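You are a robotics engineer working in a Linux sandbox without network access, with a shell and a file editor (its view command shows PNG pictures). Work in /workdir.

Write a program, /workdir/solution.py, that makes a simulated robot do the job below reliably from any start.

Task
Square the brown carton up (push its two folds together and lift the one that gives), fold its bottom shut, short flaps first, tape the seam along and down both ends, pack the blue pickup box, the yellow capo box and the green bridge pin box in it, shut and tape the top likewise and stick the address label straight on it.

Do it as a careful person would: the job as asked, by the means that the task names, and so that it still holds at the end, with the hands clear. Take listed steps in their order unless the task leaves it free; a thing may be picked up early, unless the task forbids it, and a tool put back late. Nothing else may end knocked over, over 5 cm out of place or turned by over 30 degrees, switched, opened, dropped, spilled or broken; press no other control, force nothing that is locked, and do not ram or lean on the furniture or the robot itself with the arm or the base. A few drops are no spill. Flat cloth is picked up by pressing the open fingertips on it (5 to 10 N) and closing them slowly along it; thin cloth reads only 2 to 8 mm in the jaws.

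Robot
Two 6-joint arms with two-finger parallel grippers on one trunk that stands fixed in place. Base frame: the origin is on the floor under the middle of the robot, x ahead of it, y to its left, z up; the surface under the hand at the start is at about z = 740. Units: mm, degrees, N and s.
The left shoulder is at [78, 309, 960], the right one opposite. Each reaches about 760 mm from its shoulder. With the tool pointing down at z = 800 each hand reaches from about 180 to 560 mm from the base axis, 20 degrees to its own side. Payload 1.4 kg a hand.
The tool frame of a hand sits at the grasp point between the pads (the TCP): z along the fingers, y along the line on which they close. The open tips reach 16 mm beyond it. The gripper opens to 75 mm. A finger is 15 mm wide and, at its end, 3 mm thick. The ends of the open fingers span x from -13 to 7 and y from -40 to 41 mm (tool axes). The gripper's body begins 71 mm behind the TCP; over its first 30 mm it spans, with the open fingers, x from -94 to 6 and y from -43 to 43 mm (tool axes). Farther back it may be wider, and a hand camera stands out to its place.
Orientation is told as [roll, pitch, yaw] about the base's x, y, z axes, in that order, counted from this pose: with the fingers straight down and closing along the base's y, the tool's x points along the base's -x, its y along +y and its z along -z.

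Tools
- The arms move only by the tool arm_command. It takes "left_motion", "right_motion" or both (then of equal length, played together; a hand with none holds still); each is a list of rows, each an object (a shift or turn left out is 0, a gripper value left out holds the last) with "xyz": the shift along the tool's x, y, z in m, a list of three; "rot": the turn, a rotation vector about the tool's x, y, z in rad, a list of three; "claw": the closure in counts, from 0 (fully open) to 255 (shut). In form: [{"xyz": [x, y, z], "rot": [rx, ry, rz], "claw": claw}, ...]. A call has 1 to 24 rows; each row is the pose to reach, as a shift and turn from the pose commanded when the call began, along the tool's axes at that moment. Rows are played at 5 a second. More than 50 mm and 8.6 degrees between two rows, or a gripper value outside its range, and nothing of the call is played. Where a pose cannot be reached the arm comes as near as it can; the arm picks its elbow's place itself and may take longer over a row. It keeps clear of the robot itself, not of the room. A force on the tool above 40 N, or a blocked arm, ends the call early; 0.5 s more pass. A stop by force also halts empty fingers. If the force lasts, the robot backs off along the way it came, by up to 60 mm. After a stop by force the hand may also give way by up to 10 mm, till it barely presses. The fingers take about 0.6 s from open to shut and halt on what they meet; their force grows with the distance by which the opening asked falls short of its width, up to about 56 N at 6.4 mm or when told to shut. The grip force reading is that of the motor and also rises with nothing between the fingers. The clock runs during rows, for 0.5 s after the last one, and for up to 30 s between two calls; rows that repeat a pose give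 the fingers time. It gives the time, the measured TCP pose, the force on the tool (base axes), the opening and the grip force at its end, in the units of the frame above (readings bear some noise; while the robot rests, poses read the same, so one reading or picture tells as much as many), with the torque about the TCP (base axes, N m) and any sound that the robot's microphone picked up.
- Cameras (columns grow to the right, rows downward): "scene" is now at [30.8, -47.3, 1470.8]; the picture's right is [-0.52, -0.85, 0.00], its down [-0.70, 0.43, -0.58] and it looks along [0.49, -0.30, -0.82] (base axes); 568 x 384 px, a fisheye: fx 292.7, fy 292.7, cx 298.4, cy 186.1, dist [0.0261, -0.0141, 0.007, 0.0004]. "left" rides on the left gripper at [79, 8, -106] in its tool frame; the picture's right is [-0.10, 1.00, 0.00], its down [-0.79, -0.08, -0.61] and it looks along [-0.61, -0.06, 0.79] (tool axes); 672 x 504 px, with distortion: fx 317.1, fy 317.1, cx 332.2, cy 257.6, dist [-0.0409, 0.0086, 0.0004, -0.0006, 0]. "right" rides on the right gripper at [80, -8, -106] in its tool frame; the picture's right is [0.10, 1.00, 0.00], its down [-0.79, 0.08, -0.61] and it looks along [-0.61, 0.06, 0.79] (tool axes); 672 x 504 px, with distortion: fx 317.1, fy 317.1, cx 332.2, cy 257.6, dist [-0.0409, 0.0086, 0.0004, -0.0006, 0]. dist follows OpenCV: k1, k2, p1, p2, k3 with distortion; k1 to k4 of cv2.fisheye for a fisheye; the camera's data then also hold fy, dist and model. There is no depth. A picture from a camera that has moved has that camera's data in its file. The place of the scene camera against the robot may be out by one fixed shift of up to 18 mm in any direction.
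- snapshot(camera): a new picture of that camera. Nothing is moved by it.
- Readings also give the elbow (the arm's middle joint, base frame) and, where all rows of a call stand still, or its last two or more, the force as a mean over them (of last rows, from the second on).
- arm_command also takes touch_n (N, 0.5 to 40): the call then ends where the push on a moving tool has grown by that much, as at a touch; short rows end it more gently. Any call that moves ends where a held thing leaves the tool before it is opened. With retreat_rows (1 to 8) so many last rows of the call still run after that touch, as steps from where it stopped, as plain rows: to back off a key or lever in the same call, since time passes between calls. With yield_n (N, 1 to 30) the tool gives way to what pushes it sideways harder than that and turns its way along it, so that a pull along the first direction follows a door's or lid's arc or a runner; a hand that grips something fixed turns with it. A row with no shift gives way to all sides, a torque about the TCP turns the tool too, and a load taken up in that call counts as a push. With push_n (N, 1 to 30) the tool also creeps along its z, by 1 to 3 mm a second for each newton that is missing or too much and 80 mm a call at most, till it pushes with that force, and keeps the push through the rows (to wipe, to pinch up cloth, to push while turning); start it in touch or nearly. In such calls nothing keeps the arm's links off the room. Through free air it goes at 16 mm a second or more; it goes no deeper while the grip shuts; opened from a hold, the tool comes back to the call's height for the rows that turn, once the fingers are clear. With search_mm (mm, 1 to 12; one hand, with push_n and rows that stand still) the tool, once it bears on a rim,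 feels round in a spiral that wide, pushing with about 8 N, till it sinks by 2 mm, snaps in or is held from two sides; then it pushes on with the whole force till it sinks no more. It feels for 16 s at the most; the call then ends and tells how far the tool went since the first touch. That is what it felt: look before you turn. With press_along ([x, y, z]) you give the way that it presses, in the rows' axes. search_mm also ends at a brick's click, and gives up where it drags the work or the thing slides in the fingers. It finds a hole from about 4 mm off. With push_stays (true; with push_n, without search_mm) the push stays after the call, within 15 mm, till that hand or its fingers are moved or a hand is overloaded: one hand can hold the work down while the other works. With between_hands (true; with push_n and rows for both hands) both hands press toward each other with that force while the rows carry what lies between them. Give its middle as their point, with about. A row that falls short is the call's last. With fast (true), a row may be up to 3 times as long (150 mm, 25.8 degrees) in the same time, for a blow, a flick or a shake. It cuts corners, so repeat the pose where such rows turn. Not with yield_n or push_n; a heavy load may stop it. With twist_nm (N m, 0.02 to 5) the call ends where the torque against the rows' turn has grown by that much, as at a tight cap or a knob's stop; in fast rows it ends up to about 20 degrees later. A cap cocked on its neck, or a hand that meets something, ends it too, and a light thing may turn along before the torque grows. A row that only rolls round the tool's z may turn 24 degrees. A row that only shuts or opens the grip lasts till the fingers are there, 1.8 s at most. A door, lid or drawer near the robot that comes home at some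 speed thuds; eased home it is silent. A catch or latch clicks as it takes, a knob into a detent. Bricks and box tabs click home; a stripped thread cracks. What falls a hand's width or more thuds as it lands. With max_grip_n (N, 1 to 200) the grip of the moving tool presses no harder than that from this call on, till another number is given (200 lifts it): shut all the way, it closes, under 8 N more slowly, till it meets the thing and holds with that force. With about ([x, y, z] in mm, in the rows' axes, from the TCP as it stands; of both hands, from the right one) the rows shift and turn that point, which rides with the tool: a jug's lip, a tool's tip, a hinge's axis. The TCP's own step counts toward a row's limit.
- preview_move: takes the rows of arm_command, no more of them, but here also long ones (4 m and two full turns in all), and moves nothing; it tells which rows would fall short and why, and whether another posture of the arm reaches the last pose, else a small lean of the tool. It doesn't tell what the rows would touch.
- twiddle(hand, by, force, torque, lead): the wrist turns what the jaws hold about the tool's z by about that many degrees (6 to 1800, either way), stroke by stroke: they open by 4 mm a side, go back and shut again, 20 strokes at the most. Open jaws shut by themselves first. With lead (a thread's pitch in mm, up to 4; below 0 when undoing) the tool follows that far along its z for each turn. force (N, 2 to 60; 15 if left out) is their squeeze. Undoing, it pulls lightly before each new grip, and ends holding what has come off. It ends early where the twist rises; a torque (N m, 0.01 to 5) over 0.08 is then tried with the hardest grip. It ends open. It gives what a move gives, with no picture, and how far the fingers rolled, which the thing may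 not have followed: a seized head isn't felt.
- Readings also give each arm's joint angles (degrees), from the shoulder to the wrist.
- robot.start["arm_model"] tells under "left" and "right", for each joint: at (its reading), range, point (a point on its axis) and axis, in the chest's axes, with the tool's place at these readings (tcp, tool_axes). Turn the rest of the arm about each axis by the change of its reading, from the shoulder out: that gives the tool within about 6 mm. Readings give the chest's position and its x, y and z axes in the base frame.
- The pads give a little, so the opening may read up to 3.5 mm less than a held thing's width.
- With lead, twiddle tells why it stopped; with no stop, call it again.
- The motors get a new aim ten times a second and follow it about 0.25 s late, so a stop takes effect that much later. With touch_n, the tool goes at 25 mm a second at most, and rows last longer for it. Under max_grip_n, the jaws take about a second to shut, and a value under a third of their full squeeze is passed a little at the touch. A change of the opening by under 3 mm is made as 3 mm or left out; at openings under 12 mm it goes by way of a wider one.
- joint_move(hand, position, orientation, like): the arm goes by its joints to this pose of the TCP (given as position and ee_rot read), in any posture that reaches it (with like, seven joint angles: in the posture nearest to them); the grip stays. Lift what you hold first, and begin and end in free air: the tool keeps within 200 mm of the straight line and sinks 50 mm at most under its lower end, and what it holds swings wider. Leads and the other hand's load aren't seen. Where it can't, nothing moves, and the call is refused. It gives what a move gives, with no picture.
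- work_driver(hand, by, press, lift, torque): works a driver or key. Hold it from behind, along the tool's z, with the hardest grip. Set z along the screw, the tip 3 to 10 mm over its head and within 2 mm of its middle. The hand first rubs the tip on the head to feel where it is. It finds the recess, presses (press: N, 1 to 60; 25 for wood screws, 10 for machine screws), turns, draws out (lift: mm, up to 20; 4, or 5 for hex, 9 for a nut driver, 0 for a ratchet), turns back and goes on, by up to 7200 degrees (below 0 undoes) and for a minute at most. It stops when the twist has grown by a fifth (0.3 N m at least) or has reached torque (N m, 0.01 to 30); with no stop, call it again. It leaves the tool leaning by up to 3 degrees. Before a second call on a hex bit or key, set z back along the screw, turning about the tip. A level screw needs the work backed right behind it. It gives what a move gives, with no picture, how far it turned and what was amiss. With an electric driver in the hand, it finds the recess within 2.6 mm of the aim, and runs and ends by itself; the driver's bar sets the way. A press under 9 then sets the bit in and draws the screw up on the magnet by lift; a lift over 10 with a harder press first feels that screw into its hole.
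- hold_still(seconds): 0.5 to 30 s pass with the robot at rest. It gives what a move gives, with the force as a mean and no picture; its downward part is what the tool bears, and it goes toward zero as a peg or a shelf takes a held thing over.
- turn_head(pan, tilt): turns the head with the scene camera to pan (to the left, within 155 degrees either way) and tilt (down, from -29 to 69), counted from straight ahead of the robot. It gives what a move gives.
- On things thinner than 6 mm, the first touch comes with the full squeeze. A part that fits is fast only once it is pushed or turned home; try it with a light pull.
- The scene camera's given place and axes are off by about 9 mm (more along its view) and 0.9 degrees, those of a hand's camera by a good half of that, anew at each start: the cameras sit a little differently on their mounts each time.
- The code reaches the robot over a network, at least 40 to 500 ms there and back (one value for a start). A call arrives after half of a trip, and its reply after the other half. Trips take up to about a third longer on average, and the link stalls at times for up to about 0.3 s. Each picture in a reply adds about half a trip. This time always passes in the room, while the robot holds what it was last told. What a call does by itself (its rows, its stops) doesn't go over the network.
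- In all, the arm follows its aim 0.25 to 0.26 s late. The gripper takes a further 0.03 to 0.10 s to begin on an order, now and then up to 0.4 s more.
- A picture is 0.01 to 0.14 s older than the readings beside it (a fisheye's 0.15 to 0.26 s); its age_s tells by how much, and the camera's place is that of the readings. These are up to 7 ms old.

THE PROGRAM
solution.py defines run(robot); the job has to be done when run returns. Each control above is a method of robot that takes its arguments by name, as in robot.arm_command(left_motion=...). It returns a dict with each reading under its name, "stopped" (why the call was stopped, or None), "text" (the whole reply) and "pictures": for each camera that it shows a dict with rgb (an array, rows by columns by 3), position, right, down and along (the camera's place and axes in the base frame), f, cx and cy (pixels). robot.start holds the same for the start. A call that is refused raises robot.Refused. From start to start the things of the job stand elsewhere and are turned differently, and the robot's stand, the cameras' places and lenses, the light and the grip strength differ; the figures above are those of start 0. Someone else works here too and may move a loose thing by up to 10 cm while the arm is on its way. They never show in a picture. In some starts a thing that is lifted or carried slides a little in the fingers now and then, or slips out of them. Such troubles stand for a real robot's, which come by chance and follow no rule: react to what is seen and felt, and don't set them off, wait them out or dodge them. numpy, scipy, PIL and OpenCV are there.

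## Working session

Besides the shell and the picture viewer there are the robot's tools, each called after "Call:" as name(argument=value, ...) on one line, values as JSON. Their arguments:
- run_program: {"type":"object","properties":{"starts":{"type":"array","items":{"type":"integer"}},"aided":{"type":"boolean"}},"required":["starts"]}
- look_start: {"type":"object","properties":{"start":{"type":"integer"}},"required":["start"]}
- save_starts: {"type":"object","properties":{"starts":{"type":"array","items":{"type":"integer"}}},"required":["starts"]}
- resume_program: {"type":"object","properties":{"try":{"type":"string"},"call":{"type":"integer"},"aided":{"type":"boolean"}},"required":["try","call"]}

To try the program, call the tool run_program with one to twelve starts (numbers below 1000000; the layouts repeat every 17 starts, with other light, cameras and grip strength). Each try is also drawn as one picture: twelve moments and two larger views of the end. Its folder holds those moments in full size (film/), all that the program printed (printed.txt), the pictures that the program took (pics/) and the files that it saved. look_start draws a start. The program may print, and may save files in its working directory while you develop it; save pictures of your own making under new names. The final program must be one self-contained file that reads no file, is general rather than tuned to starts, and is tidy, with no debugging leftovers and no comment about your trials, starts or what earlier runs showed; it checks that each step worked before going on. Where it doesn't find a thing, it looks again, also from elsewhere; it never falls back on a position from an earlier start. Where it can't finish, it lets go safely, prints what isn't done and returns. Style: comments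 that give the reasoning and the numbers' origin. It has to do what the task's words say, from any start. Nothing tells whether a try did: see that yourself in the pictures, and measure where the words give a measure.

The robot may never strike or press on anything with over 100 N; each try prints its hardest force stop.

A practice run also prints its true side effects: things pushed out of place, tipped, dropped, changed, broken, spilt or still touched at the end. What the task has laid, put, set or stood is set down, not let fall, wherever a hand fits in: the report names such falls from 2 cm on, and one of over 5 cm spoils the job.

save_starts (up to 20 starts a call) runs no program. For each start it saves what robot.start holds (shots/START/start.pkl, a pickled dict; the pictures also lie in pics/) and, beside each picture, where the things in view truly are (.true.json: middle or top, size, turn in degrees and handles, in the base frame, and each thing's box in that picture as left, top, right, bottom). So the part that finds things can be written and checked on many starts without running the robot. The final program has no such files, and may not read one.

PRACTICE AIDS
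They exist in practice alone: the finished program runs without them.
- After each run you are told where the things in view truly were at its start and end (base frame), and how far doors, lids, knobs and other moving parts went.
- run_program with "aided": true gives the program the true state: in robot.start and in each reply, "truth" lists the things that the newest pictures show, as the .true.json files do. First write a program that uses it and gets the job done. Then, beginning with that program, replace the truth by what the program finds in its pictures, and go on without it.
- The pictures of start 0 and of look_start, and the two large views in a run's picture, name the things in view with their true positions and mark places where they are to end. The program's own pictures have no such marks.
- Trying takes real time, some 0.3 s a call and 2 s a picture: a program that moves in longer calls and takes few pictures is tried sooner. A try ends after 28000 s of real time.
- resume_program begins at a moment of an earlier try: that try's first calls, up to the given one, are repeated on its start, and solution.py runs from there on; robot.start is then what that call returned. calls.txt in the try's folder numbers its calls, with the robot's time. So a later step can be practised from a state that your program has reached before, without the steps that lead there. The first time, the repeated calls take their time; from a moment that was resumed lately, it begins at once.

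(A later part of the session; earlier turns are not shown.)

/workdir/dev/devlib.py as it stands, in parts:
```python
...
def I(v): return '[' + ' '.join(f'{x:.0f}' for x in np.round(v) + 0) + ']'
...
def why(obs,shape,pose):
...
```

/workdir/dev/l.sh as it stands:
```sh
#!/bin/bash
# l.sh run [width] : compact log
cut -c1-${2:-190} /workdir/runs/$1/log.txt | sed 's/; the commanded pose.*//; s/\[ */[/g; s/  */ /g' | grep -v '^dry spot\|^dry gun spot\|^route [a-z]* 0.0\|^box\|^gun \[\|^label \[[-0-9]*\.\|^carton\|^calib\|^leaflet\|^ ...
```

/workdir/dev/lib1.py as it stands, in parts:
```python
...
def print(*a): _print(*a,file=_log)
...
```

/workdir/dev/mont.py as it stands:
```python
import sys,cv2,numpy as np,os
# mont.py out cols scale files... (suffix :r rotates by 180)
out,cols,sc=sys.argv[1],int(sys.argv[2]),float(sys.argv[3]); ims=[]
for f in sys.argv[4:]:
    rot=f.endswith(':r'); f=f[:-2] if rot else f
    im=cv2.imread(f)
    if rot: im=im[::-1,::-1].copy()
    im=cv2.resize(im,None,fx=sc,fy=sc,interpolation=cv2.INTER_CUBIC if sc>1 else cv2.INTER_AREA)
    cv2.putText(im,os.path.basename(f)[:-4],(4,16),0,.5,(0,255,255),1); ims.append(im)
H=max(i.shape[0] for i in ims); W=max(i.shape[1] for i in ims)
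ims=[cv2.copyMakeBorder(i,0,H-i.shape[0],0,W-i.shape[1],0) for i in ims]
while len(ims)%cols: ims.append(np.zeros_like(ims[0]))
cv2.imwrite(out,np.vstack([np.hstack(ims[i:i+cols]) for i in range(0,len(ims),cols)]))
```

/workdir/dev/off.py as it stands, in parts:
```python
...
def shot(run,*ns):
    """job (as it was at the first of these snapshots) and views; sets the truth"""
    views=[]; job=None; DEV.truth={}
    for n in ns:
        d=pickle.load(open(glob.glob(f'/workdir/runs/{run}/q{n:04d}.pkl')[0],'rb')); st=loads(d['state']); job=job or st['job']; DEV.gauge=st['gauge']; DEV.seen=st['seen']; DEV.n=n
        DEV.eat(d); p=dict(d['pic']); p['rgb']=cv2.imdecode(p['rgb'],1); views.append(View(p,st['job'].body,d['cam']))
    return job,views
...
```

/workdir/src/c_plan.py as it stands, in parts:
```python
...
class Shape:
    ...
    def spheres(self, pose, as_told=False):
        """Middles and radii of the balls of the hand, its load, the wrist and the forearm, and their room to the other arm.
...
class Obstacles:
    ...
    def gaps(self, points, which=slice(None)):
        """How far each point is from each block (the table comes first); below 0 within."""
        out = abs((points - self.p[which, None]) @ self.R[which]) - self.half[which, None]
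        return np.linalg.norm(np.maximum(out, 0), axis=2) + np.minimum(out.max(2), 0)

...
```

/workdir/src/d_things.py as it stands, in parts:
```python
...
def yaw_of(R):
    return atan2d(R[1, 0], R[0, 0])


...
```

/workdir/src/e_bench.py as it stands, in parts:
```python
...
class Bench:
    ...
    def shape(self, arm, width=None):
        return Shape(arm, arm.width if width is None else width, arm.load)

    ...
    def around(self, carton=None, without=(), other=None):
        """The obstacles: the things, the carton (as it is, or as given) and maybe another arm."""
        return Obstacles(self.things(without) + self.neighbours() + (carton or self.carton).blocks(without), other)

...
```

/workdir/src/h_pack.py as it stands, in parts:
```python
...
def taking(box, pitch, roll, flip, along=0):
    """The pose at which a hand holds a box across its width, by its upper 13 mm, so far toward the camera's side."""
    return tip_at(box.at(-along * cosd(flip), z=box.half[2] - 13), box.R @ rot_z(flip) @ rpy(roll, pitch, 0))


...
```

```bash
cd /workdir; sed -n 260,417p src/f_carton.py; grep -E "^(48[0-9]|49[0-9]|50[0-2]) " runs/104_start47/trace.txt | cut -c1-200; grep -n "route\|choose" runs/104_start47/log.txt | tail -22 | head -12; ls runs/104_start47/v04[6-9]* runs/104_start47/v05*; python3 dev/mont.py tmp/m.jpg 2 1.0 runs/104_start47/film/11_*.png runs/104_start41/film/11_*.png
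```

```text
        body.play({arm: [press(arm, carton, -2, *how).shifted(lift * Z).pushing(-newtons * arm.side * carton.R[:, 0] + 0.06 * lift * Z)
                         for carton, lift, newtons in steps] for arm, how in hows.items()})
        body.move({arm: press(arm, goal, 15, *how) for arm, how in hows.items()}, speed=40)

    # ---------------------------------------------------------------- folding

    def drag(self, arm, grasp, goal):
        """Moves the carton to the goal by a flap. grasp gives the hand's pose for any place of the carton."""
        goal = self.carton.set_down(goal.middle, goal.R)
        if off_place(self.carton, goal) > 12:
            self.expected = goal
            lift = self.weight / 3 * Z      # lightened, it drags less on the soft arm
            self.body.move({arm: [grasp(carton).pushing(lift) for carton in self.carton.way_to(goal, 4)] + [grasp(goal)]}, speed=40, spin=15)
            self.body.settle(arm, within=4)
            self.carton = goal

    def fold_short(self, arm):
        """Folds the short flap on this arm's side, while the other hand holds the near long flap.

        As long as the carton is a mere tube, a push anywhere but right beside the held wall would shear it.
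        """
        body, other, end, held = self.body, self.other(arm), self.carton.upper_end, self.carton.near_side
        key, shape, holder = (held, end), self.shape(arm, 0), self.shape(other, 30)
        goal = self.spot(self.carton, *FOR_SHORT_FLAPS)
        later = self.spot_for_long_flaps(self.carton) if arm is self.left else goal

        def grasp(carton, hold, back=0):
            return pinching(other, carton.flap(*key), end, *hold, 18, back)

        def bent(carton, angle):
            return carton.folded(np.interp(angle, (0, 25), (carton.square, 89)), held).bent({(arm.name, end): angle})

        def on_flap(carton, angle, force, lean, pitch, spin):
            inward, near = -arm.side * carton.R[:, 0], -carton.wall(held).R[:, 2]
            flap, late = bent(carton, angle).flap(arm.name, end), np.interp(angle, (55, 100), (0, 1))
            lean = np.interp(angle, (100, 135), (lean, min(0.7 * lean, 25)))
            R = axes(np.tan(np.radians([lean, pitch])) @ [inward, -near] - Z, near) @ rot_z(-late * spin * arm.side)
            beside = max((35 if self.taped else 11) + np.tan(np.radians(pitch)) * (FLAP + 4 - 62 * cosd(angle)),
                         np.interp(angle + 12 * arm.side, (45, 100, 120, 150), (0, 90, 90, 65)))
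            spot = flap.at(x=np.sign(flap.R[:, 0] @ near) * (WIDE / 2 - beside), y=end * (62 - FLAP / 2), z=-CARD / 2)
            return touching(spot, flap.R[:, 2], R).pushing(force * flap.R[:, 2], spot)

        def pushes(carton, holds):
            """The options for the pushing hand, with each of these (cost, hold) of the other one."""
            angles = (-18, 15, 45, 70, 90, 115, 135, 147)
            ways = {how: [on_flap(carton, a, 5 * (a > 0), *how) for a in angles]
                    for how in itertools.product((5, 15, 25, 35, 44), (0, 4, 8, 12, 18, 24), (90, 70, 110))}
            for cost, hold in holds:
                near = [self.around(bent(carton, max(a, 0)), other=(self.shape(other, 3), grasp(carton, hold))) for a in angles]
                for how, way in ways.items():
                    yield cost + abs(how[0] - 15) / 80 + how[1] / 30 + abs(how[2] - 90) / 200, shape, list(zip(way, near)), (hold, how)

        def push(poses):
            body.play({arm: poses, other: [holding.pushing(-pose.force * [1, 1, 0], pose.p) for pose in poses]})
            DEV.watched(self, 'push', arm)  #dev

        places, holds = [(carton, self.around(carton, [key])) for carton in (self.carton, goal, later)], []
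        for hold in itertools.product((22, 30, 38, 45, 55, 65, 72, 80, 90), (50, 70, 88, 97)):
            found = ease(holder, [(grasp(carton, hold, back), around) for carton, around in places for back in (0, 1)], 0)
            if found > 0:
                holds.append((0.6 * (1 - found) + abs(hold[0] - 45) / 100 + abs((70 if arm is self.right else 88) - hold[1]) / 60, hold))
        hold, _ = best_of(pushes(goal, sorted(holds)[:5]), "fold a short flap")
        self.approach(lambda: {other: grasp(self.carton, hold, 1)}, {other: 34})
        body.move({other: grasp(self.carton, hold)}, speed=60)
        self.seize(other, "flap", 1.2, 6)
        self.drag(other, lambda carton: grasp(carton, hold), goal)
        holding, start = other.goal, self.carton.flaps[arm.name, end]
        _, how = best_of(pushes(self.carton, [(0, hold)]), "fold a short flap", -1)
        self.approach(lambda: {arm: on_flap(self.carton, start - 18, 0, *how)}, {arm: 0}, lambda views: self.recheck_carton(views, False))
        carton, self.expected = self.carton, bent(self.carton, 85)
        push([on_flap(carton, a, np.interp(a - start, (0, 35), (1, 5.5)), *how) for a in np.arange(start - 14, 86, 4.5)])
        # The flap's corners catch on the rim unless the carton is square within 3 degrees. So the finger
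        # lets up, which frees it of its friction, and rocks the carton through square as it comes down again.
        squaring = -unit(arm.side * carton.R[:, 2] + (1 if held == "front" else -1) * carton.R[:, 0])
        for bias in (0, 2, -2, 3):
            push([on_flap(carton, a, np.interp(a, (60, 85), (0.5, 4)), *how) for a in (80, 70, 62, 62, 70, 80, 88)])
            push([on_flap(carton, a, 4, *how).pushing((bias + n) * squaring)
                  for a, n in zip(range(91, 120, 3), (1, 2, 2, 0, -2, -2, 0, 2, 1, 0))])
            DEV.note('      depth', round(arm.pose.p[2] - on_flap(carton, 90, 0, *how).p[2]))  #dev
            if arm.pose.p[2] < on_flap(carton, 106, 0, *how).p[2]:
                push([on_flap(carton, a, 5, *how) for a in (*range(120, 150, 5), 148, 148)])
                break
        push([on_flap(carton, a, np.interp(a, (80, 145), (0, 4)), *how) for a in (135, 120, 110, 100, 90, 80, 70)[bias != 0:]])
        body.move({arm: arm.goal.shifted(30 * Z)})
        self.carton = self.expected
        if arm is self.left:
            self.travel({arm: lookout(arm)}, exact=False)
            self.drag(other, lambda carton: grasp(carton, hold), later)
        body.grip({other: 30})
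        body.move({other: grasp(self.carton, hold, 1)}, speed=60)

    def crease(self, side):
        """Squeezes a folded short flap against its wall, so that it stays down by itself.

        A crease keeps about half of its greatest bend. The jaws stand astride the wall, so the carton
        feels no push.
        """
        body, arm, end = self.body, self.right, self.carton.upper_end
        key = (side, end)

        def astride(depth, gap, width, lean, across):
            wall = self.carton.wall(side)
            far, hinge = wall.R[:, 0] * np.sign(wall.R[0, 0]), self.carton.flap(*key, 0).at(y=-end * FLAP / 2)
            return tip_at(hinge + across * far - depth * Z + (width / 2 - CARD / 2 - gap) * wall.R[:, 2], leaning(far, lean, -far))

        shape, around = self.shape(arm, 52), self.around(without=[key])
        how = best_of([(how[0] / 100 + abs(how[1]) / 200, shape,
                        [(astride(depth, 5, 52, *how), around) for depth in (-50, 30)] + [(astride(30, 0, 10, *how), around)], how)
                       for how in itertools.product((0, 8, 16, 24), range(-30, 31, 10))], "crease a flap")
        self.approach(lambda: {arm: astride(-50, 6, 52, *how)}, {arm: 52})
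        self.expected = self.carton.bent({key: 92})
        body.move({arm: [astride(depth, 6, 52, *how).pushing(-force * Z) for depth, force in ((-25, 0), (0, 7), (15, 7), (30, 6))]}, speed=35)
        DEV.watched(self, 'astride', arm)  #dev
        if arm.pose.p[2] > arm.goal.p[2] + 20:
            raise Trouble("the fingers don't get down astride the wall")
        for width, force in ((36, 4), (14, 3)):
            body.move({arm: astride(30, 0, width, *how).pushing(-force * Z)}, speed=20, widths={arm: width})
        body.move({arm: astride(30, 6, 52, *how).pushing(-2 * Z)}, speed=40, widths={arm: 52})
        body.move({arm: astride(-40, 6, 52, *how)}, speed=60)

    def spot_for_long_flaps(self, carton, without=()):
        shape, bare = self.shape(self.left, 30), Obstacles([])

        def hardship(carton):
            return 1 - min(max(ease(shape, [(by_corner(self.left, carton, side, *step, slant), bare)
                                            for step in ((88, 8, 0), (52, 0, 1), (0, 0, 1))], -1) for slant in SLANTS)
                           for side in ("front", "back"))
        return self.spot(carton, *FOR_LONG_FLAPS, hardship, without)

    def fold_long(self, side, goal):
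        """Takes a long flap by its left corner, rolls it down, and drags the carton by it to the goal.

        The crease yields at 0.5 N m, which would tip the carton over. Pressed down with 8 N, 6 cm
        inside the wall, the carton stands firm, and the table takes all of the load.
        """
        body, arm, end = self.body, self.left, self.carton.upper_end
        key = (side, end)

        def grasp(carton, *how):
            return by_corner(arm, carton, side, *how)

        shape, before, after = self.shape(arm, 30), self.around(without=[key]), self.around(goal, [key])
        slant = best_of([(abs(slant - 22) / 120, shape,
                          [(grasp(self.carton, *step, slant), before) for step in ((None, 0, 1), (None, 0, 0), (35, 8, 0), (55, 8, 0))] +
                          [(grasp(self.carton, 88, 8, 0, slant), Obstacles([]))] + [(grasp(goal, 50, 0, back, slant), after) for back in (0, 1)],
                          slant) for slant in SLANTS], "hold a long flap")
        self.approach(lambda: {arm: grasp(self.carton, None, 0, 1, slant)}, {arm: 34})
        body.move({arm: grasp(self.carton, None, 0, 0, slant)}, speed=50)
        self.seize(arm, "flap", 1.2, 6)
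        first = self.carton.flaps[key]
        self.carton = self.carton.bent({key: 48})
        body.play({arm: [grasp(self.carton, a, min(8, 1 + (a - first) / 4), 0, slant) for a in (*np.arange(first + 5, 87, 5), 88, 88, 88)]})
        DEV.watched(self, 'rolled', arm)  #dev
        body.play({arm: [grasp(self.carton, a, max(0, a - 54) / 4, 0, slant) for a in (*range(80, 54, -5), 52, 52)]})
        if side == self.carton.near_side:
            self.drag(arm, lambda carton: grasp(carton, 52, 0, 0, slant), goal)
        body.grip({arm: 30})
        body.move({arm: grasp(self.carton, 50, 0, 1, slant)}, speed=60)
480 r tip [349 -49 815] err [2 -1 0] 0d want [0 0 0] F [-1 1 1] read [0 0 1] w71 lag6 |
483 r tip [349 -47 815] err [1 -1 0] 0d want [0 0 0] F [-1 1 1] read [1 -1 0] w71 lag3 |
484 r tip [349 -47 815] err [1 -1 0] 0d want [0 0 0] F [-1 1 1] read [-1 -1 0] w71 lag3 |
485 r tip [349 -47 815] err [0 0 0] 0d want [0 0 0] F [0 0 0] read [0 -1 1] w71 lag6 |
486 r tip [367 -53 764] err [0 0 13] 2d want [0 0 0] F [4 0 -5] read [-2 -1 6] w71 lag18 |
487 r tip [367 -53 764] err [3 0 15] 3d want [0 0 0] F [4 0 -6] read [-2 -1 7] w51 lag20 |
488 r tip [349 -47 815] err [0 -2 -2] 1d want [0 0 0] F [1 0 -1] read [0 -2 -2] w51 lag12 |
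489 r tip [333 -10 819] err [0 0 -3] 1d want [0 0 0] F [-1 0 2] read [0 -2 -1] w51 lag2 |
490 r tip [333 -10 819] err [-1 0 -3] 1d want [0 0 0] F [-1 0 2] read [-1 -2 -1] w51 lag2 |
491 r tip [333 -10 819] err [-1 0 -3] 1d want [0 0 0] F [0 0 1] read [0 -1 -1] w51 lag3 |
492 r tip [333 -10 819] err [0 0 0] 0d want [0 0 0] F [0 0 0] read [1 -2 -2] w51 lag11 |
493 r tip [333 -10 778] err [0 0 4] 1d want [0 0 0] F [1 0 -2] read [1 0 0] w52 lag6 |
494 r tip [333 -10 778] err [0 0 5] 1d want [0 0 0] F [1 0 -2] read [-1 0 0] w51 lag6 |
495 r tip [333 -10 778] err [1 -2 4] 1d want [0 0 0] F [0 0 -1] read [-2 -1 3] w51 lag10 |
496 r tip [333 -10 778] err [2 -1 4] 1d want [0 0 0] F [0 0 -1] read [0 -1 4] w51 lag14 |
497 r tip [333 -10 778] err [2 -1 3] 1d want [0 0 0] F [0 0 -1] read [-1 0 5] w51 lag17 |
498 r tip [333 -10 778] err [2 0 3] 1d want [0 0 0] F [0 0 -1] read [0 1 5] w51 lag20 |
499 r tip [333 -10 762] err [2 0 17] 1d want [0 0 0] F [2 1 -3] read [-3 0 10] w52 lag32 |
500 r tip [333 -10 762] err [-2 5 -7] 2d want [0 0 0] F [0 -1 2] read [0 0 1] w61 lag8 |
501 r tip [333 -10 819] err [-2 4 -12] 2d want [0 0 0] F [-1 -1 2] read [0 -1 -1] w61 lag8 |
502 l tip [292 116 1073] err [1 1 -2] 0d want [0 0 0] F [0 0 -1] read [1 0 1] w74 lag5 |
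407:route left 0.0 13 [13 13] 
408:route right 0.0 8 [13 13] 
409:route right 0.0 8 [13 13] 
419:choose pack the blue pickup box NONE
421:choose move the blue pickup box 1.0 [] 
423:route left 0.0 17 [13 13] 
424:route right 0.0 23 [13 13] 
428:route right 0.0 4 [13 13] 
431:route left 0.0 17 [13.  2.] 
432:route right -24.2 20 [ 0. 13.] 
434:route left 0.0 2 [13.  6.] 
435:route right -24.3 20 [ 2. 13.] 
runs/104_start47/v0460r.jpg
runs/104_start47/v0462s.jpg
runs/104_start47/v0463r.jpg
runs/104_start47/v0470s.jpg
runs/104_start47/v0471l.jpg
runs/104_start47/v0472r.jpg
runs/104_start47/v0474l.jpg
runs/104_start47/v0477r.jpg
runs/104_start47/v0481s.jpg
runs/104_start47/v0482r.jpgls: cannot access 'runs/104_start47/v05*': No such file or directory
```

View /workdir/tmp/m.jpg

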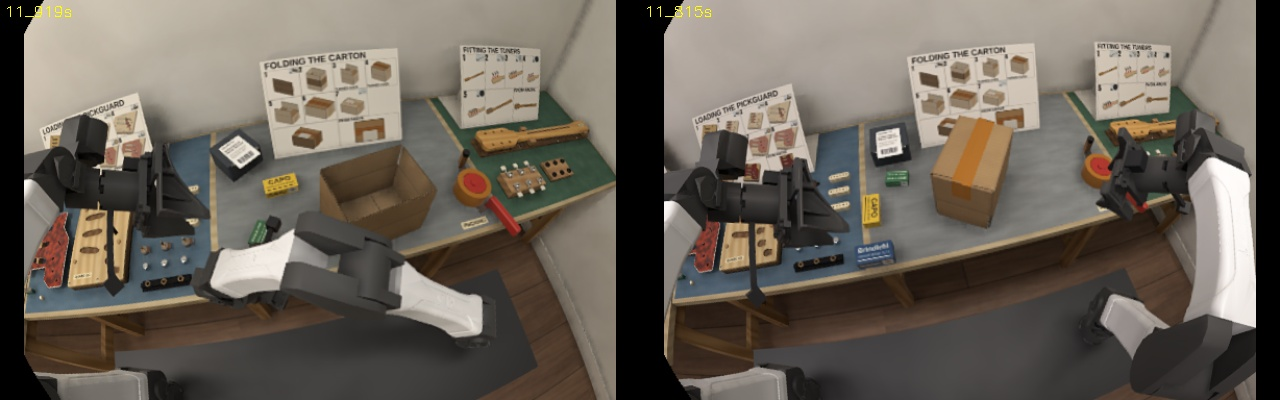

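```bash
cd /workdir; cat > tmp/t.py <<'EOF'
from off import *
job,views=shot('104_start47',481,482)
R=job.right; box=job.boxes['blue pickup box']; print('box',I(box.p),yaw_of(box.R),'front',job.front)
for k,b in job.boxes.items(): print(k,I(b.p),round(yaw_of(b.R)))
take=taking(box,40,0,166); sh=job.shape(R,70); ar=job.around(without=['blue pickup box'])
print(why(ar,sh,take)); P,r,_=sh.spheres(take)
for p,rr in list(zip(P,r))[-27:]: print(I(p),rr,'table',round(p[2]-rr-740),'deck',round(ar.gaps(p[None])[1,0]-rr), 'other', round(ar.gaps(p[None])[2:,0].min()-rr))
print(take.R.round(2))
EOF
dev/py tmp/t.py; python3 dev/mont.py tmp/m.jpg 2 1.0 runs/104_start47/v0481s.jpg runs/104_start47/v0482r.jpg
```

```text
box [367 -55 759] -3.7447772553915137 front 278.0
yellow capo box [571 -6 754] 93
green bridge pin box [428 70 753] 150
blue pickup box [367 -55 759] -4
room 12 q[61 40 122 6 129 -106] gap 13 to 18 [394 -113 793] by [7 68 -62 0]
[314 34 800] 0.0 table 60 deck 167 other 89
[258 15 786] 14.0 table 32 deck 97 other 128
[248 -16 786] 14.0 table 32 deck 87 other 116
[237 -48 786] 14.0 table 32 deck 76 other 99
[285 6 811] 14.0 table 57 deck 124 other 114
[275 -25 811] 14.0 table 57 deck 114 other 95
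[265 -57 811] 14.0 table 57 deck 104 other 73
[313 -3 835] 14.0 table 81 deck 152 other 107
[303 -34 835] 14.0 table 81 deck 142 other 78
[293 -66 835] 14.0 table 81 deck 132 other 51
[255 -19 836] 34.0 table 62 deck 74 other 90
[240 -14 855] 34.0 table 81 deck 59 other 103
[275 -25 887] 10.0 table 137 deck 118 other 100
[299 -33 896] 10.0 table 146 deck 142 other 86
[322 -40 906] 10.0 table 156 deck 165 other 74
[348 -48 919] 20.0 table 159 deck 183 other 51
[224 -9 875] 36.0 table 99 deck 41 other 117
[246 30 883] 36.0 table 107 deck 63 other 137
[259 53 887] 38.0 table 109 deck 74 other 139
[217 -20 948] 40.0 table 168 deck 50 other 113
[233 7 916] 36.0 table 140 deck 53 other 125
[211 -32 991] 35.0 table 216 deck 83 other 130
[204 -44 1034] 35.0 table 259 deck 118 other 124
[197 -56 1077] 35.0 table 302 deck 156 other 117
[190 -68 1119] 35.0 table 344 deck 196 other 110
[183 -80 1162] 35.0 table 387 deck 238 other 103
[152 -135 1163] 44.0 table 379 deck 227 other 78
[[ 0.7 -0.3  0.6]
 [-0.2 -0.9 -0.2]
 [ 0.6  0.  -0.8]]
```

View /workdir/tmp/m.jpg

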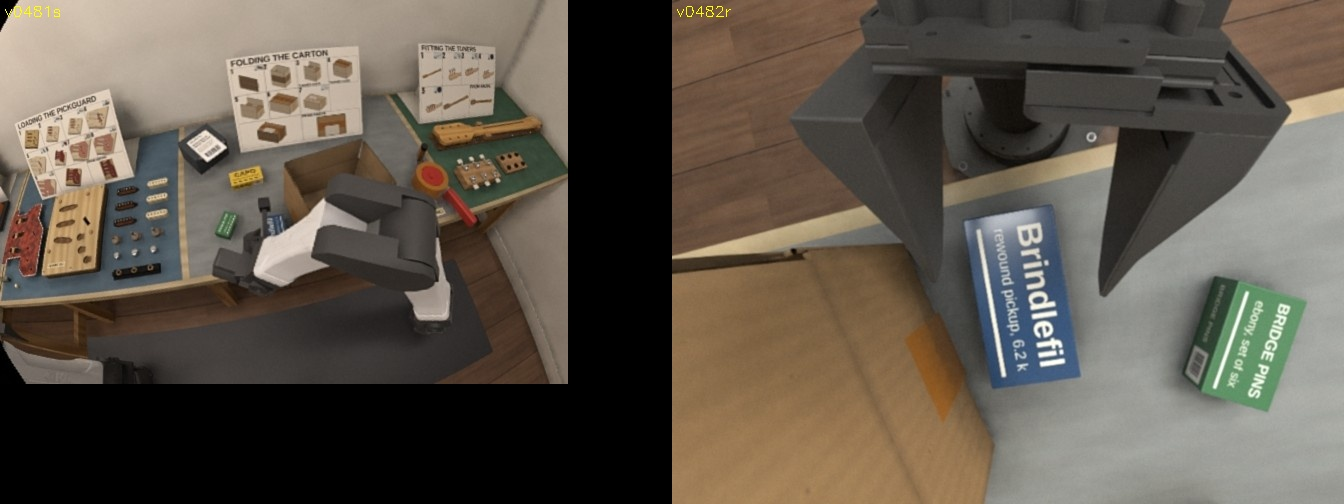

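```bash
cd /workdir; grep -E "roll \[|shut|brace" runs/104_start41/log.txt | cut -c1-150; dev/l.sh 104_start44 180 | grep -B7 -A6 "TROUBLE" | grep -v "roll \[" | head -60;  dev/l.sh 104_start43 180 | grep -B4 -A8 "TROUBLE" | head -30; sed -n 215,290p src/h_pack.py
```

```text
choose brace 0.76 (85, 66, 75, -40, -45)
choose hold the flaps shut 1.0 42 
      310 shut l err [1 1 -3] F [0 -1 -12]
      318 roll [-182 -5 2] err [-2 0 2] w 22.0 L [1 1 -3] 0
      319 roll [-144 -5 6] err [4 -2 -3] w 22.0 L [1 0 -3] 2
      320 roll [-104 0 0 12] err [-1 0 3] w 22.0 L [1 1 -3] 2
      325 roll [-104 0 2] err [-2 -1 0] w 22.0 L [1 1 -3] 2
      326 roll [-10 0 7] err [-13 0 0] w 22.0 L [1 1 -3] 5
      331 roll [104 35 7] err [-8 -5 0] w 22.0 L [0 1 0] 11
      332 roll [104 46 0 5] err [1 0 2] w 22.0 L [0 1 -1] 11
      336 roll [104 46 2] err [-2 1 1] w 22.0 L [-1 1 -1] 11
      341 roll [147 46 0 6] err [-1 0 2] w 22.0 L [-1 0 -6] 11
      343 roll [147 46 2] err [0 1 1] w 22.0 L [-1 0 -6] 11
      344 roll [187 46 5] err [-2 3 8] w 22.0 L [-1 0 -7] 13
      345 roll [187 33 5] err [-26 -13 4] w 22.0 L [3 0 -7] 14
      346 roll [187 44 0 8] err [-1 -3 -3] w 22.0 L [3 0 -7] 14
 192 close [433 -224 867] y-86 r270 sq88 RB75 BB-5 LB97 LT3 | err [1 0 1] [0 0 0] sq0 
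 194 astride r err [-6 -1 -7] F [0 0 -3]
196 STOP stopped in row 3 (right hand): the held thing left the tool
 205 watch [433 -227 867] y-84 r270 sq88 RB93 BB-6 LB91 LT3 | err [1 0 1] [0 0 0] sq0 
== 205 fold the back bottom flap #1 (385 s)
 208 close [433 -227 865] y-84 r270 sq88 RB92 BB-5 LB88 LT3 | err [1 1 -2] [0 0 0] sq1 
214 STOP stopped in row 21 (left hand): the arm was blocked
214 TROUBLE stopped in row 21 (left hand): the arm was blocked
 232 watch [442 -153 865] y-73 r270 sq87 RB88 BB86 LB87 LT3 | err [1 2 -1] [0 0 0] sq-0 TRUE BB44
== 232 place the carton for its long bottom flaps #1 (421 s)
 237 close [440 -152 866] y-73 r270 sq87 RB89 BB84 LB87 LT3 | err [-1 2 0] [0 0 0] sq-0 TRUE BB44
 251 watch [431 -229 866] y-87 r270 sq88 RB91 BB44 LB90 LT3 | err [1 1 0] [0 0 0] sq0 
== 251 fold the front bottom flap #1 (445 s)
 254 close [428 -230 866] y-87 r270 sq87 RB93 BB42 LB89 LT3 | err [-1 -1 0] [0 0 0] sq-1 
--
seize gun 21.9 53.3
 287 in hand taken centre [2 1 -1] handle [1 2 1] tilt 0 1 w 21.9
ways up 18 [0.]
 held [1.3 -1. 6.5 0.4] 0.72
 293 in hand upright centre [7 -2 -2] handle [7 0 -2] tilt 90 90 w 21.9
 296 close [477 -180 867] y-55 r270 sq88 FB44 RB87 BB42 LB87 LT3 | err [-2 2 1] [0 0 0] sq0 
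302 STOP stopped in row 1 (left hand): the arm was blocked (hand on something outside)
302 TROUBLE stopped in row 1 (left hand): the arm was blocked (hand on something outside)
 held [0. -0.3 -0. -0.1] 0.73
 held [-0.1 -0.1 0.3 0.1] 0.68
 319 in hand back centre [2 4 -10] handle [2 4 -9] tilt 1 0 w 21.9
 337 watch [485 -175 865] y-58 r270 sq88 FB45 RB89 BB46 LB88 LT3 | err [0 2 -1] [0 0 0] sq-0 
== 337 place the carton for taping its bottom #1 (573 s)
 342 close [482 -177 867] y-58 r270 sq88 FB48 RB89 BB46 LB90 LT3 | err [-3 0 1] [0 0 0] sq0 
dry right (20, -16, 180) [317.3 -5.3 776.8]
 444 blue pickup box err [1 -1 1]
seize blue pickup box 56.0 26.1
450 STOP stopped in row 4 (right hand): the held thing left the tool
450 TROUBLE stopped in row 4 (right hand): the held thing left the tool
above [1.5 -0.9 2. ]
down [3. 1.3 16.7]
 480 watch [380 -226 792] y-88 r90 sq88 FB90 RB90 BB90 LB90 | err [0 -1 -1] [0 0 0] sq0 
== 480 pack the blue pickup box #2 (758 s)
choose pack the blue pickup box NONE
grasps [(0.52, 'right', (20, -8, 180)), (np.float64(0.64), 'right', (30, -8, 180))]
dry right (20, -8, 180) [317.3 -5.3 776.6]
 484 blue pickup box err [1 -1 0]
        return touching(spot, -Z, leaning(rot_z(heading) @ way, lean, -way) @ rot_z(spin)).pushing(-force * Z, spot)

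    def dabbing(self, places, other=None):
        shape, around = self.shape(self.right, 0), self.around(other=other)
        return best_of([(abs(how[0] - 25) / 100 + abs(how[1]) / 200, shape, [(self.dab(*place, *how), around) for place in places], how)
                        for how in itertools.product((15, 25, 35, 45), range(-90, 31, 30), range(-180, 180, 45))], "press the label on")

    def press(self, places, how):
        """Presses on the seam at each place in turn, and stays on the last; wiping would drag the carton along."""
        body, arm = self.body, self.right
        for k, s in enumerate(places):
            body.move({arm: [self.dab(s, 14, 0, *how) for s in places[max(k - 1, 0):k + 1]]}, speed=60)
            body.move({arm: [self.dab(s, 0, force, *how) for force in (0, 6)]}, speed=20)

    def stick_label(self):
        """Pulls the label off its feeder by the free end, and lays it along the seam, where the right hand presses it on."""
        body, left, right = self.body, self.left, self.right
        if not self.label:
            raise Trouble("the label is not to be seen")

        def pinch(spot, along, heading, dip, flip):
            """The left hand's pose on a label that runs along this way from the spot."""
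            across = unit(np.cross(along, Z))
            R = np.column_stack([across, along, np.cross(across, along)]) @ rot_z(heading)
            return tip_at(spot, axes(cosd(dip) * R[:, 1] - sind(dip) * R[:, 2], flip * R[:, 0]))

        def grasp(depth, up, *how):
            return pinch(self.label.at(y=depth - self.label.half[1], z=up), self.label.R[:, 1], *how)

        def lay(s, up, tilt, *how):
            way = self.carton.way
            return pinch(self.carton.middle + s * way + (FACE + up) * Z, -cosd(tilt) * way - sind(tilt) * Z, *how)

        def recheck(views):
            label = find_label(views, self.carton.blocks(), self.label)
            if not label or np.linalg.norm(label.p - self.label.p) > 20:
                raise Trouble("the label is not where it was")
            self.label = label
            DEV.watched(self, 'label')  #dev

        shape, around, options = self.shape(left, 26), self.around(without=["label"]), []
        for hold in itertools.product((0, 12, -12, 24, -24, 36, -36), (12, 20, 28), (1, -1)):
            options.append((abs(hold[0]) / 60 + hold[1] / 50, shape, [(grasp(*step, *hold), around) for step in ((14, 0), (-30, 0), (-75, 30))] +
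                            [(lay(43, up, tilt, *hold), Obstacles([])) for up, tilt in ((10, 15), (110, -2))], hold))
        hold = best_of(options, "take the label")
        how = self.dabbing(((-120, 70, 0), (-40, 0, 6), (0, 0, 6)), (self.shape(left, 26), lay(43, 12, 15, *hold), lay(43, 110, -2, *hold)))
        self.travel({right: self.dab(-120, 70, 0, *how)}, {right: 0})
        self.approach(lambda: {left: grasp(-30, 0, *hold)}, {left: 26}, recheck)
        body.move({left: grasp(14, 0, *hold)}, speed=40)
        body.settle(left)
        body.grip({left: 0})
        body.move({left: [grasp(depth, up, *hold) for depth, up in ((0, 4), (-30, 12), (-75, 30))]}, speed=30)
        # The label droops by 28 degrees; the hand dips with it as it sinks, so that the free end touches first.
        left.load = np.array([[0, 0, TIP + 50, 30], [0, 0, TIP + 90, 45.0]])
        self.approach(lambda: {left: lay(43, 110, -2, *hold)}, None, lambda views: self.recheck_carton(views, False))
        left.load = None
        DEV.in_hand(self, 'label')  #dev
        for up, tilt in ((70, 3), (45, 8), (25, 12), (13, 15)):
            body.move({left: lay(43, up, tilt, *hold)}, speed=25)
            body.settle(left)
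        body.move({right: self.dab(-40, 40, 0, *how)}, speed=60)
        self.press((-40, -12), how)
        body.grip({left: 12})
        body.move({left: [lay(80, 16, 15, *hold), lay(130, 60, 15, *hold)]}, speed=25)
        body.move({right: [self.dab(-12, up, 0, *how) for up in (0, 60)]}, speed=60)

    def smooth_label(self):
        """Presses the label down along all of its length."""
        middle = (self.stuck.p - self.carton.middle) @ self.carton.way
        how = self.dabbing([(middle + s, up, force) for s in (-50, 50) for up, force in ((0, 6), (50, 0))])
        self.travel({self.right: self.dab(middle - 50, 50, 0, *how)}, {self.right: 0})
        self.press(middle + np.linspace(-50, 50, 6), how)
        self.body.move({self.right: [self.dab(middle + 50, up, 0, *how) for up in (0, 50)]}, speed=60)
        self.smoothed = True
```

```bash
cd /workdir; grep -E "^(44[4-9]|45[0-9]|46[0-6]) r" runs/104_start43/trace.txt | cut -c1-150; echo; grep -E "^(21[1-4]|29[7-9]|30[0-2]) l" runs/104_start44/trace.txt | cut -c1-150; echo; for r in runs/104_start* runs/099_start*; do echo -n "$r: "; awk '/ watch /{w=$3" "$4" "$5" "$6; if(t){print t" -> "w; t=""}} /^== .* tape the/{t=w}' $r/log.txt | tr '\n' ';'; echo; done; echo; cat runs/104_start*/trace.txt | grep -o "lag[0-9]*" | tr -d lag | sort -n | tail -30 | tr '\n' ' '; grep -H "lag1[0-9][0-9]" runs/104_start*/trace.txt | cut -c1-170 | head -30
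```

```text
445 r tip [225 -10 817] err [-1 0 -1] 0d want [0 0 0] F [0 0 1] read [1 1 -2] w66 lag4 |
446 r tip [225 -10 817] err [-1 0 -1] 0d want [0 0 0] F [0 0 1] read [1 0 1] w66 lag4 |
447 r tip [225 -10 817] err [0 -1 1] 0d want [0 0 0] F [0 0 -1] read [0 0 0] w66 lag7 |
448 r tip [213 -10 764] err [0 -1 -1] 0d want [0 0 0] F [0 0 0] read [0 0 0] w66 lag5 |
449 r tip [213 -10 764] err [-1 -1 -1] 0d want [0 0 0] F [0 0 0] read [0 -1 2] w56 lag5 |
450 r tip [225 -10 817] err [1 0 1] 0d want [0 0 0] F [0 0 -1] read [-1 1 0] w20 lag5 |
452 r tip [225 -10 819] err [-1 0 0] 0d want [0 0 0] F [0 0 0] read [-2 -2 1] w0 lag1 |
454 r tip [225 -10 869] err [-1 -1 -1] 0d want [0 0 0] F [0 0 0] read [0 0 0] w0 lag7 |
456 r tip [225 -10 817] err [-1 0 -1] 0d want [0 0 0] F [1 0 1] read [0 1 1] w0 lag6 |
457 r tip [225 -10 817] err [-1 0 -1] 0d want [0 0 0] F [1 0 1] read [0 0 0] w0 lag6 |
458 r tip [225 -10 817] err [-1 -2 0] 0d want [0 0 0] F [0 0 -1] read [-1 0 0] w0 lag3 |
459 r tip [225 -10 817] err [1 0 0] 0d want [0 0 0] F [0 0 0] read [1 0 -1] w0 lag7 |
460 r tip [216 -10 778] err [2 -1 2] 0d want [0 0 0] F [-1 1 -1] read [-1 -1 2] w0 lag7 |
461 r tip [216 -10 778] err [1 -1 2] 0d want [0 0 0] F [-1 1 -1] read [0 0 2] w0 lag7 |
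462 r tip [216 -10 778] err [0 0 2] 0d want [0 0 0] F [-1 0 -1] read [1 0 3] w0 lag9 |
463 r tip [216 -10 778] err [0 0 2] 0d want [0 0 0] F [-1 0 -1] read [0 -2 4] w0 lag12 |
464 r tip [213 -10 762] err [3 1 17] 1d want [0 0 0] F [-2 2 -6] read [3 -3 12] w0 lag26 |
465 r tip [213 -10 762] err [-7 -5 27] 4d want [0 0 0] F [-2 3 -10] read [1 -2 4] w58 lag35 |
466 r tip [225 -10 817] err [0 2 -5] 0d want [0 0 0] F [1 -1 2] read [-1 0 -1] w59 lag7 |

211 l tip [503 -100 974] err [1 0 0] 0d want [0 0 0] F [0 0 0] read [-1 0 1] w34 lag6 |
212 l tip [507 -142 974] err [1 1 -2] 0d want [0 0 0] F [0 0 0] read [-3 1 0] w34 lag5 |
213 l tip [507 -142 974] err [2 1 -1] 0d want [0 0 0] F [0 0 0] read [-2 2 0] w3 lag6 |
214 l tip [443 -148 917] err [2 3 19] 5d want [0 0 -8] F [4 -6 -9] read [0 -1 2] w3 lag116 |
297 l tip [442 -131 999] err [1 0 0] 0d want [0 0 0] F [0 0 0] read [2 -2 0] w75 lag3 |
298 l tip [442 -131 966] err [0 0 -1] 0d want [0 0 0] F [0 0 0] read [2 -1 1] w75 lag3 |
299 l tip [442 -131 949] err [2 -1 -1] 1d want [0 -1 -5] F [-1 0 -4] read [2 -2 4] w61 lag31 |
300 l tip [442 -131 937] err [2 0 0] 1d want [1 -1 -8] F [-1 0 -7] read [0 1 6] w44 lag52 |
301 l tip [442 -131 927] err [2 1 -5] 1d want [1 -1 -12] F [-1 0 -10] read [1 0 9] w28 lag79 |
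302 l tip [442 -131 924] err [9 -9 10] 4d want [1 -2 -14] F [-1 1 -13] read [0 1 3] w18 lag112 |

runs/104_start35: [411 -234 865] y-60 -> [420 -233 866] y-56;[413 -232 792] y-60 -> [412 -230 792] y-60;
runs/104_start36: [425 -224 866] y-58 -> [432 -223 867] y-55;[417 -225 793] y-59 -> [416 -224 793] y-59;
runs/104_start38: [422 -223 865] y-58 -> [428 -221 865] y-54;[425 -217 792] y-57 -> [425 -215 791] y-58;
runs/104_start41: [497 -179 865] y-54 -> [541 -170 866] y-32;
runs/104_start43: [369 -287 866] y-73 -> [376 -286 866] y-68;[373 -320 792] y-75 -> [372 -318 792] y-74;
runs/104_start44: [479 -180 865] y-55 -> [485 -175 865] y-58;[483 -177 866] y-53 -> [482 -176 866] y-53;[479 -178 792] y-54 -> [478 -177 792] y-54;
runs/104_start46: [427 -223 866] y-58 -> [442 -223 867] y-51;[422 -224 792] y-59 -> [421 -223 792] y-59;
runs/104_start47: [422 -224 866] y-59 -> [433 -220 867] y-54;
runs/099_start18: [421 -226 865] y-59 -> [425 -225 866] y-57;[417 -225 792] y-59 -> [417 -226 793] y-59;[417 -226 792] y-59 -> [417 -224 791] y-59;
runs/099_start19: 
runs/099_start21: 
runs/099_start22: [411 -219 866] y-62 -> [407 -219 867] y-62;[425 -218 793] y-58 -> [424 -216 792] y-58;
runs/099_start23: [422 -223 867] y-60 -> [422 -223 868] y-60;[422 -222 867] y-60 -> [421 -223 868] y-60;[421 -223 868] y-60 -> [421 -223 868] y-60;[421 -223 868] y-60 -> [422 -223 868] y-60;
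runs/099_start24: [482 -182 866] y-55 -> [487 -183 867] y-52;[487 -183 866] y-52 -> [497 -187 867] y-49;[498 -188 866] y-49 -> [497 -186 865] y-49;[498 -187 866] y-49 -> [498 -186 866] y-48;
runs/099_start25: [378 -270 866] y-69 -> [399 -275 866] y-56;[396 -269 792] y-68 -> [395 -267 792] y-68;[395 -269 792] y-68 -> [396 -268 792] y-68;[397 -269 792] y-68 -> [402 -268 792] y-69;
runs/099_start26: [376 -292 866] y-70 -> [385 -295 866] y-66;
runs/099_start27: [468 -183 867] y-53 -> [470 -180 866] y-51;
runs/099_start30: 
runs/099_start31: [422 -223 866] y-59 -> [430 -224 866] y-55;[421 -222 792] y-58 -> [420 -220 792] y-58;
runs/099_start32: [422 -222 866] y-59 -> [421 -220 867] y-59;[421 -222 793] y-59 -> [420 -221 792] y-59;

95 95 96 96 96 96 96 96 96 96 97 97 97 97 98 98 98 98 99 99 100 101 101 102 104 104 104 107 112 116 runs/104_start35/trace.txt:274 l tip [435 -157 917] err [3 1 6] 4d want [0 0 -8] F [1 -2 -7] read [-2 5 17] w3 lag101 |
runs/104_start36/trace.txt:262 l tip [429 -141 920] err [4 2 7] 4d want [0 0 -8] F [2 -4 -7] read [-2 6 18] w3 lag102 |
runs/104_start36/trace.txt:362 r tip [322 -14 1015] err [0 -4 2] 1d want [3 -4 0] F [2 -5 -2] read [-2 3 -3] w22 lag26 | l tip [437 -116 928] err [4 0 -7] 1d want [-1 1 -
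runs/104_start41/trace.txt:250 l tip [456 -150 919] err [4 1 9] 5d want [0 0 -8] F [0 -1 -6] read [-2 6 18] w3 lag107 |
runs/104_start43/trace.txt:846 l tip [413 -219 851] err [-1 2 -6] 1d want [0 0 -14] F [-1 1 -14] read [-2 -1 14] w0 lag104 |
runs/104_start43/trace.txt:850 r tip [332 -89 939] err [0 0 2] 1d want [1 -5 0] F [0 -6 -2] read [-2 4 -2] w22 lag34 | l tip [413 -219 851] err [0 2 -6] 1d want [0 2 -14]
runs/104_start43/trace.txt:852 r tip [331 -86 943] err [0 0 -2] 1d want [0 0 0] F [0 0 0] read [0 -1 -4] w22 lag14 | l tip [413 -219 851] err [0 2 -6] 1d want [0 0 -14] F
runs/104_start44/trace.txt:214 l tip [443 -148 917] err [2 3 19] 5d want [0 0 -8] F [4 -6 -9] read [0 -1 2] w3 lag116 |
runs/104_start44/trace.txt:302 l tip [442 -131 924] err [9 -9 10] 4d want [1 -2 -14] F [-1 1 -13] read [0 1 3] w18 lag112 |
runs/104_start46/trace.txt:241 l tip [423 -154 918] err [0 0 10] 4d want [0 0 -8] F [1 -1 -7] read [-2 6 16] w3 lag101 |
```

```bash
cd /workdir; cat src/d_carton.py; grep -n "span(" src/*.py
```

```text
# ------------------------------------------------------------------ the carton

CARD = 3.5
LONG, WIDE, TALL = 220.0, 150.0, 101.5      # inside; the folds hinge at the inner faces
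FLAP = 74.7
FACE = (TALL + CARD) / 2    # from the middle to a shut end
LYING, UPRIGHT, ON_BACK, BOTTOM_UP = 0, 90, 180, 270     # its roll about its length; it comes lying on its front
LEG = 50.0                  # the tape runs so far down the ends, as on the leaflet; the two strips don't quite meet


class Carton:
    """The carton in its own axes: x along its length to the right, y from its bottom to its top.

    Its origin is the middle of the front wall's inner face, and z points from there into it.
    square is the angle of the folds: 0 when flat, 90 when squared up.
    """
    SIDES = ("front", "right", "back", "left")

    def __init__(self, p, R, square, flaps=None):
        self.p, self.R, self.square = np.array(p, float), R, square
        self.flaps = dict(flaps or {(side, end): 0.0 for side in self.SIDES for end in (-1, 1)})

    def at(self, x=0.0, y=0.0, z=0.0):
        return self.p + self.R @ [x, y, z]

    @property
    def middle(self):
        return self.at(x=WIDE / 2 * cosd(self.square), z=WIDE / 2 * sind(self.square))

    def moved(self, middle, R):
        return Carton(middle - R @ self.R.T @ (self.middle - self.p), R, self.square, self.flaps)

    def folded(self, square, fixed="front"):
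        """The carton with its folds at another angle, and one long wall where it was."""
        shift = self.wall(fixed).p - Carton(self.p, self.R, square).wall(fixed).p
        return Carton(self.p + shift, self.R, square, self.flaps)

    def bent(self, flaps):
        return Carton(self.p, self.R, self.square, {**self.flaps, **flaps})

    @property
    def upper_end(self):
        return 1 if self.R[2, 1] > 0 else -1

    @property
    def way(self):
        """The direction of the seams, to the left."""
        return self.R[:, 0] * np.sign(self.R[1, 0])

    @property
    def near_side(self):
        return "front" if self.R[0, 2] > 0 else "back"

    @property
    def far_side(self):
        return "back" if self.R[0, 2] > 0 else "front"

    def wall(self, side):
        """A wall as a block: x along it, y to the top, z inward."""
        c, s = WIDE * cosd(self.square), WIDE * sind(self.square)
        x, z, angle, length = {"front": (0, 0, 0, LONG), "back": (c, s, 180, LONG),
                               "right": (c / 2 + LONG / 2, s / 2, self.square, WIDE),
                               "left": (c / 2 - LONG / 2, s / 2, self.square + 180, WIDE)}[side]
        R = self.R @ rot_y(-angle)
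        return Block(self.at(x=x, z=z) - CARD / 2 * R[:, 2], R, [length, TALL, CARD])

    def flap(self, side, end, angle=None):
        """A flap (end -1: at the bottom, 1: at the top) as a block in the axes of its wall."""
        wall = self.wall(side)
        R = wall.R @ rot_x(end * (self.flaps[side, end] if angle is None else angle))
        hinge = wall.at(y=end * (TALL / 2 - (0 if side in ("front", "back") else CARD)))    # short ones lie deeper
        return Block(hinge + end * FLAP / 2 * R[:, 1], R, [2 * wall.half[0] - 2 * CARD, FLAP, CARD])

    def blocks(self, without=()):
        return [self.wall(side) for side in self.SIDES] + [self.flap(*key) for key in self.flaps if key not in without]

    @property
    def lowest(self):
        return min(block.p[2] - abs(block.R[2]) @ block.half for block in self.blocks())

    @property
    def roll(self):
        """LYING, BOTTOM_UP, ON_BACK or UPRIGHT."""
        return 90 * round(atan2d(self.R[2, 1], self.R[2, 2]) / 90) % 360

    def set_down(self, middle, R, above=0.0):
        """The carton standing on the table with these axes, its middle over the given point."""
        middle = np.array([middle[0], middle[1], 0.0])
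        return self.moved(middle + (TABLE + above - self.moved(middle, R).lowest) * Z, R)

    def placed(self, x, y, yaw, roll=None):
        return self.set_down((x, y), rot_z(yaw) @ rot_x(self.roll if roll is None else roll))

    def way_to(self, goal, steps):
        """The carton as it turns and shifts evenly to the goal, always on the table."""
        poses = (Pose(self.middle, self.R).toward(Pose(goal.middle, goal.R), t) for t in np.linspace(0, 1, steps + 1))
        return [self.set_down(pose.p, pose.R) for pose in poses]
src/h_pack.py:16:def span(box, flip):
src/h_pack.py:45:        return ease(self.shape(arm, span(box, how[2]) + 14), [(take, around), (over(take), around)], -1)
src/h_pack.py:55:        width = span(self.boxes[name], how[2])
src/h_pack.py:102:            found = self.taking_ease(arm, box, (pitch, roll, flip + twist), around) if span(box, twist) < OPEN - 10 else -1
src/h_pack.py:111:            shape = self.shape(arm, span(box, how[2]) + 7)
```

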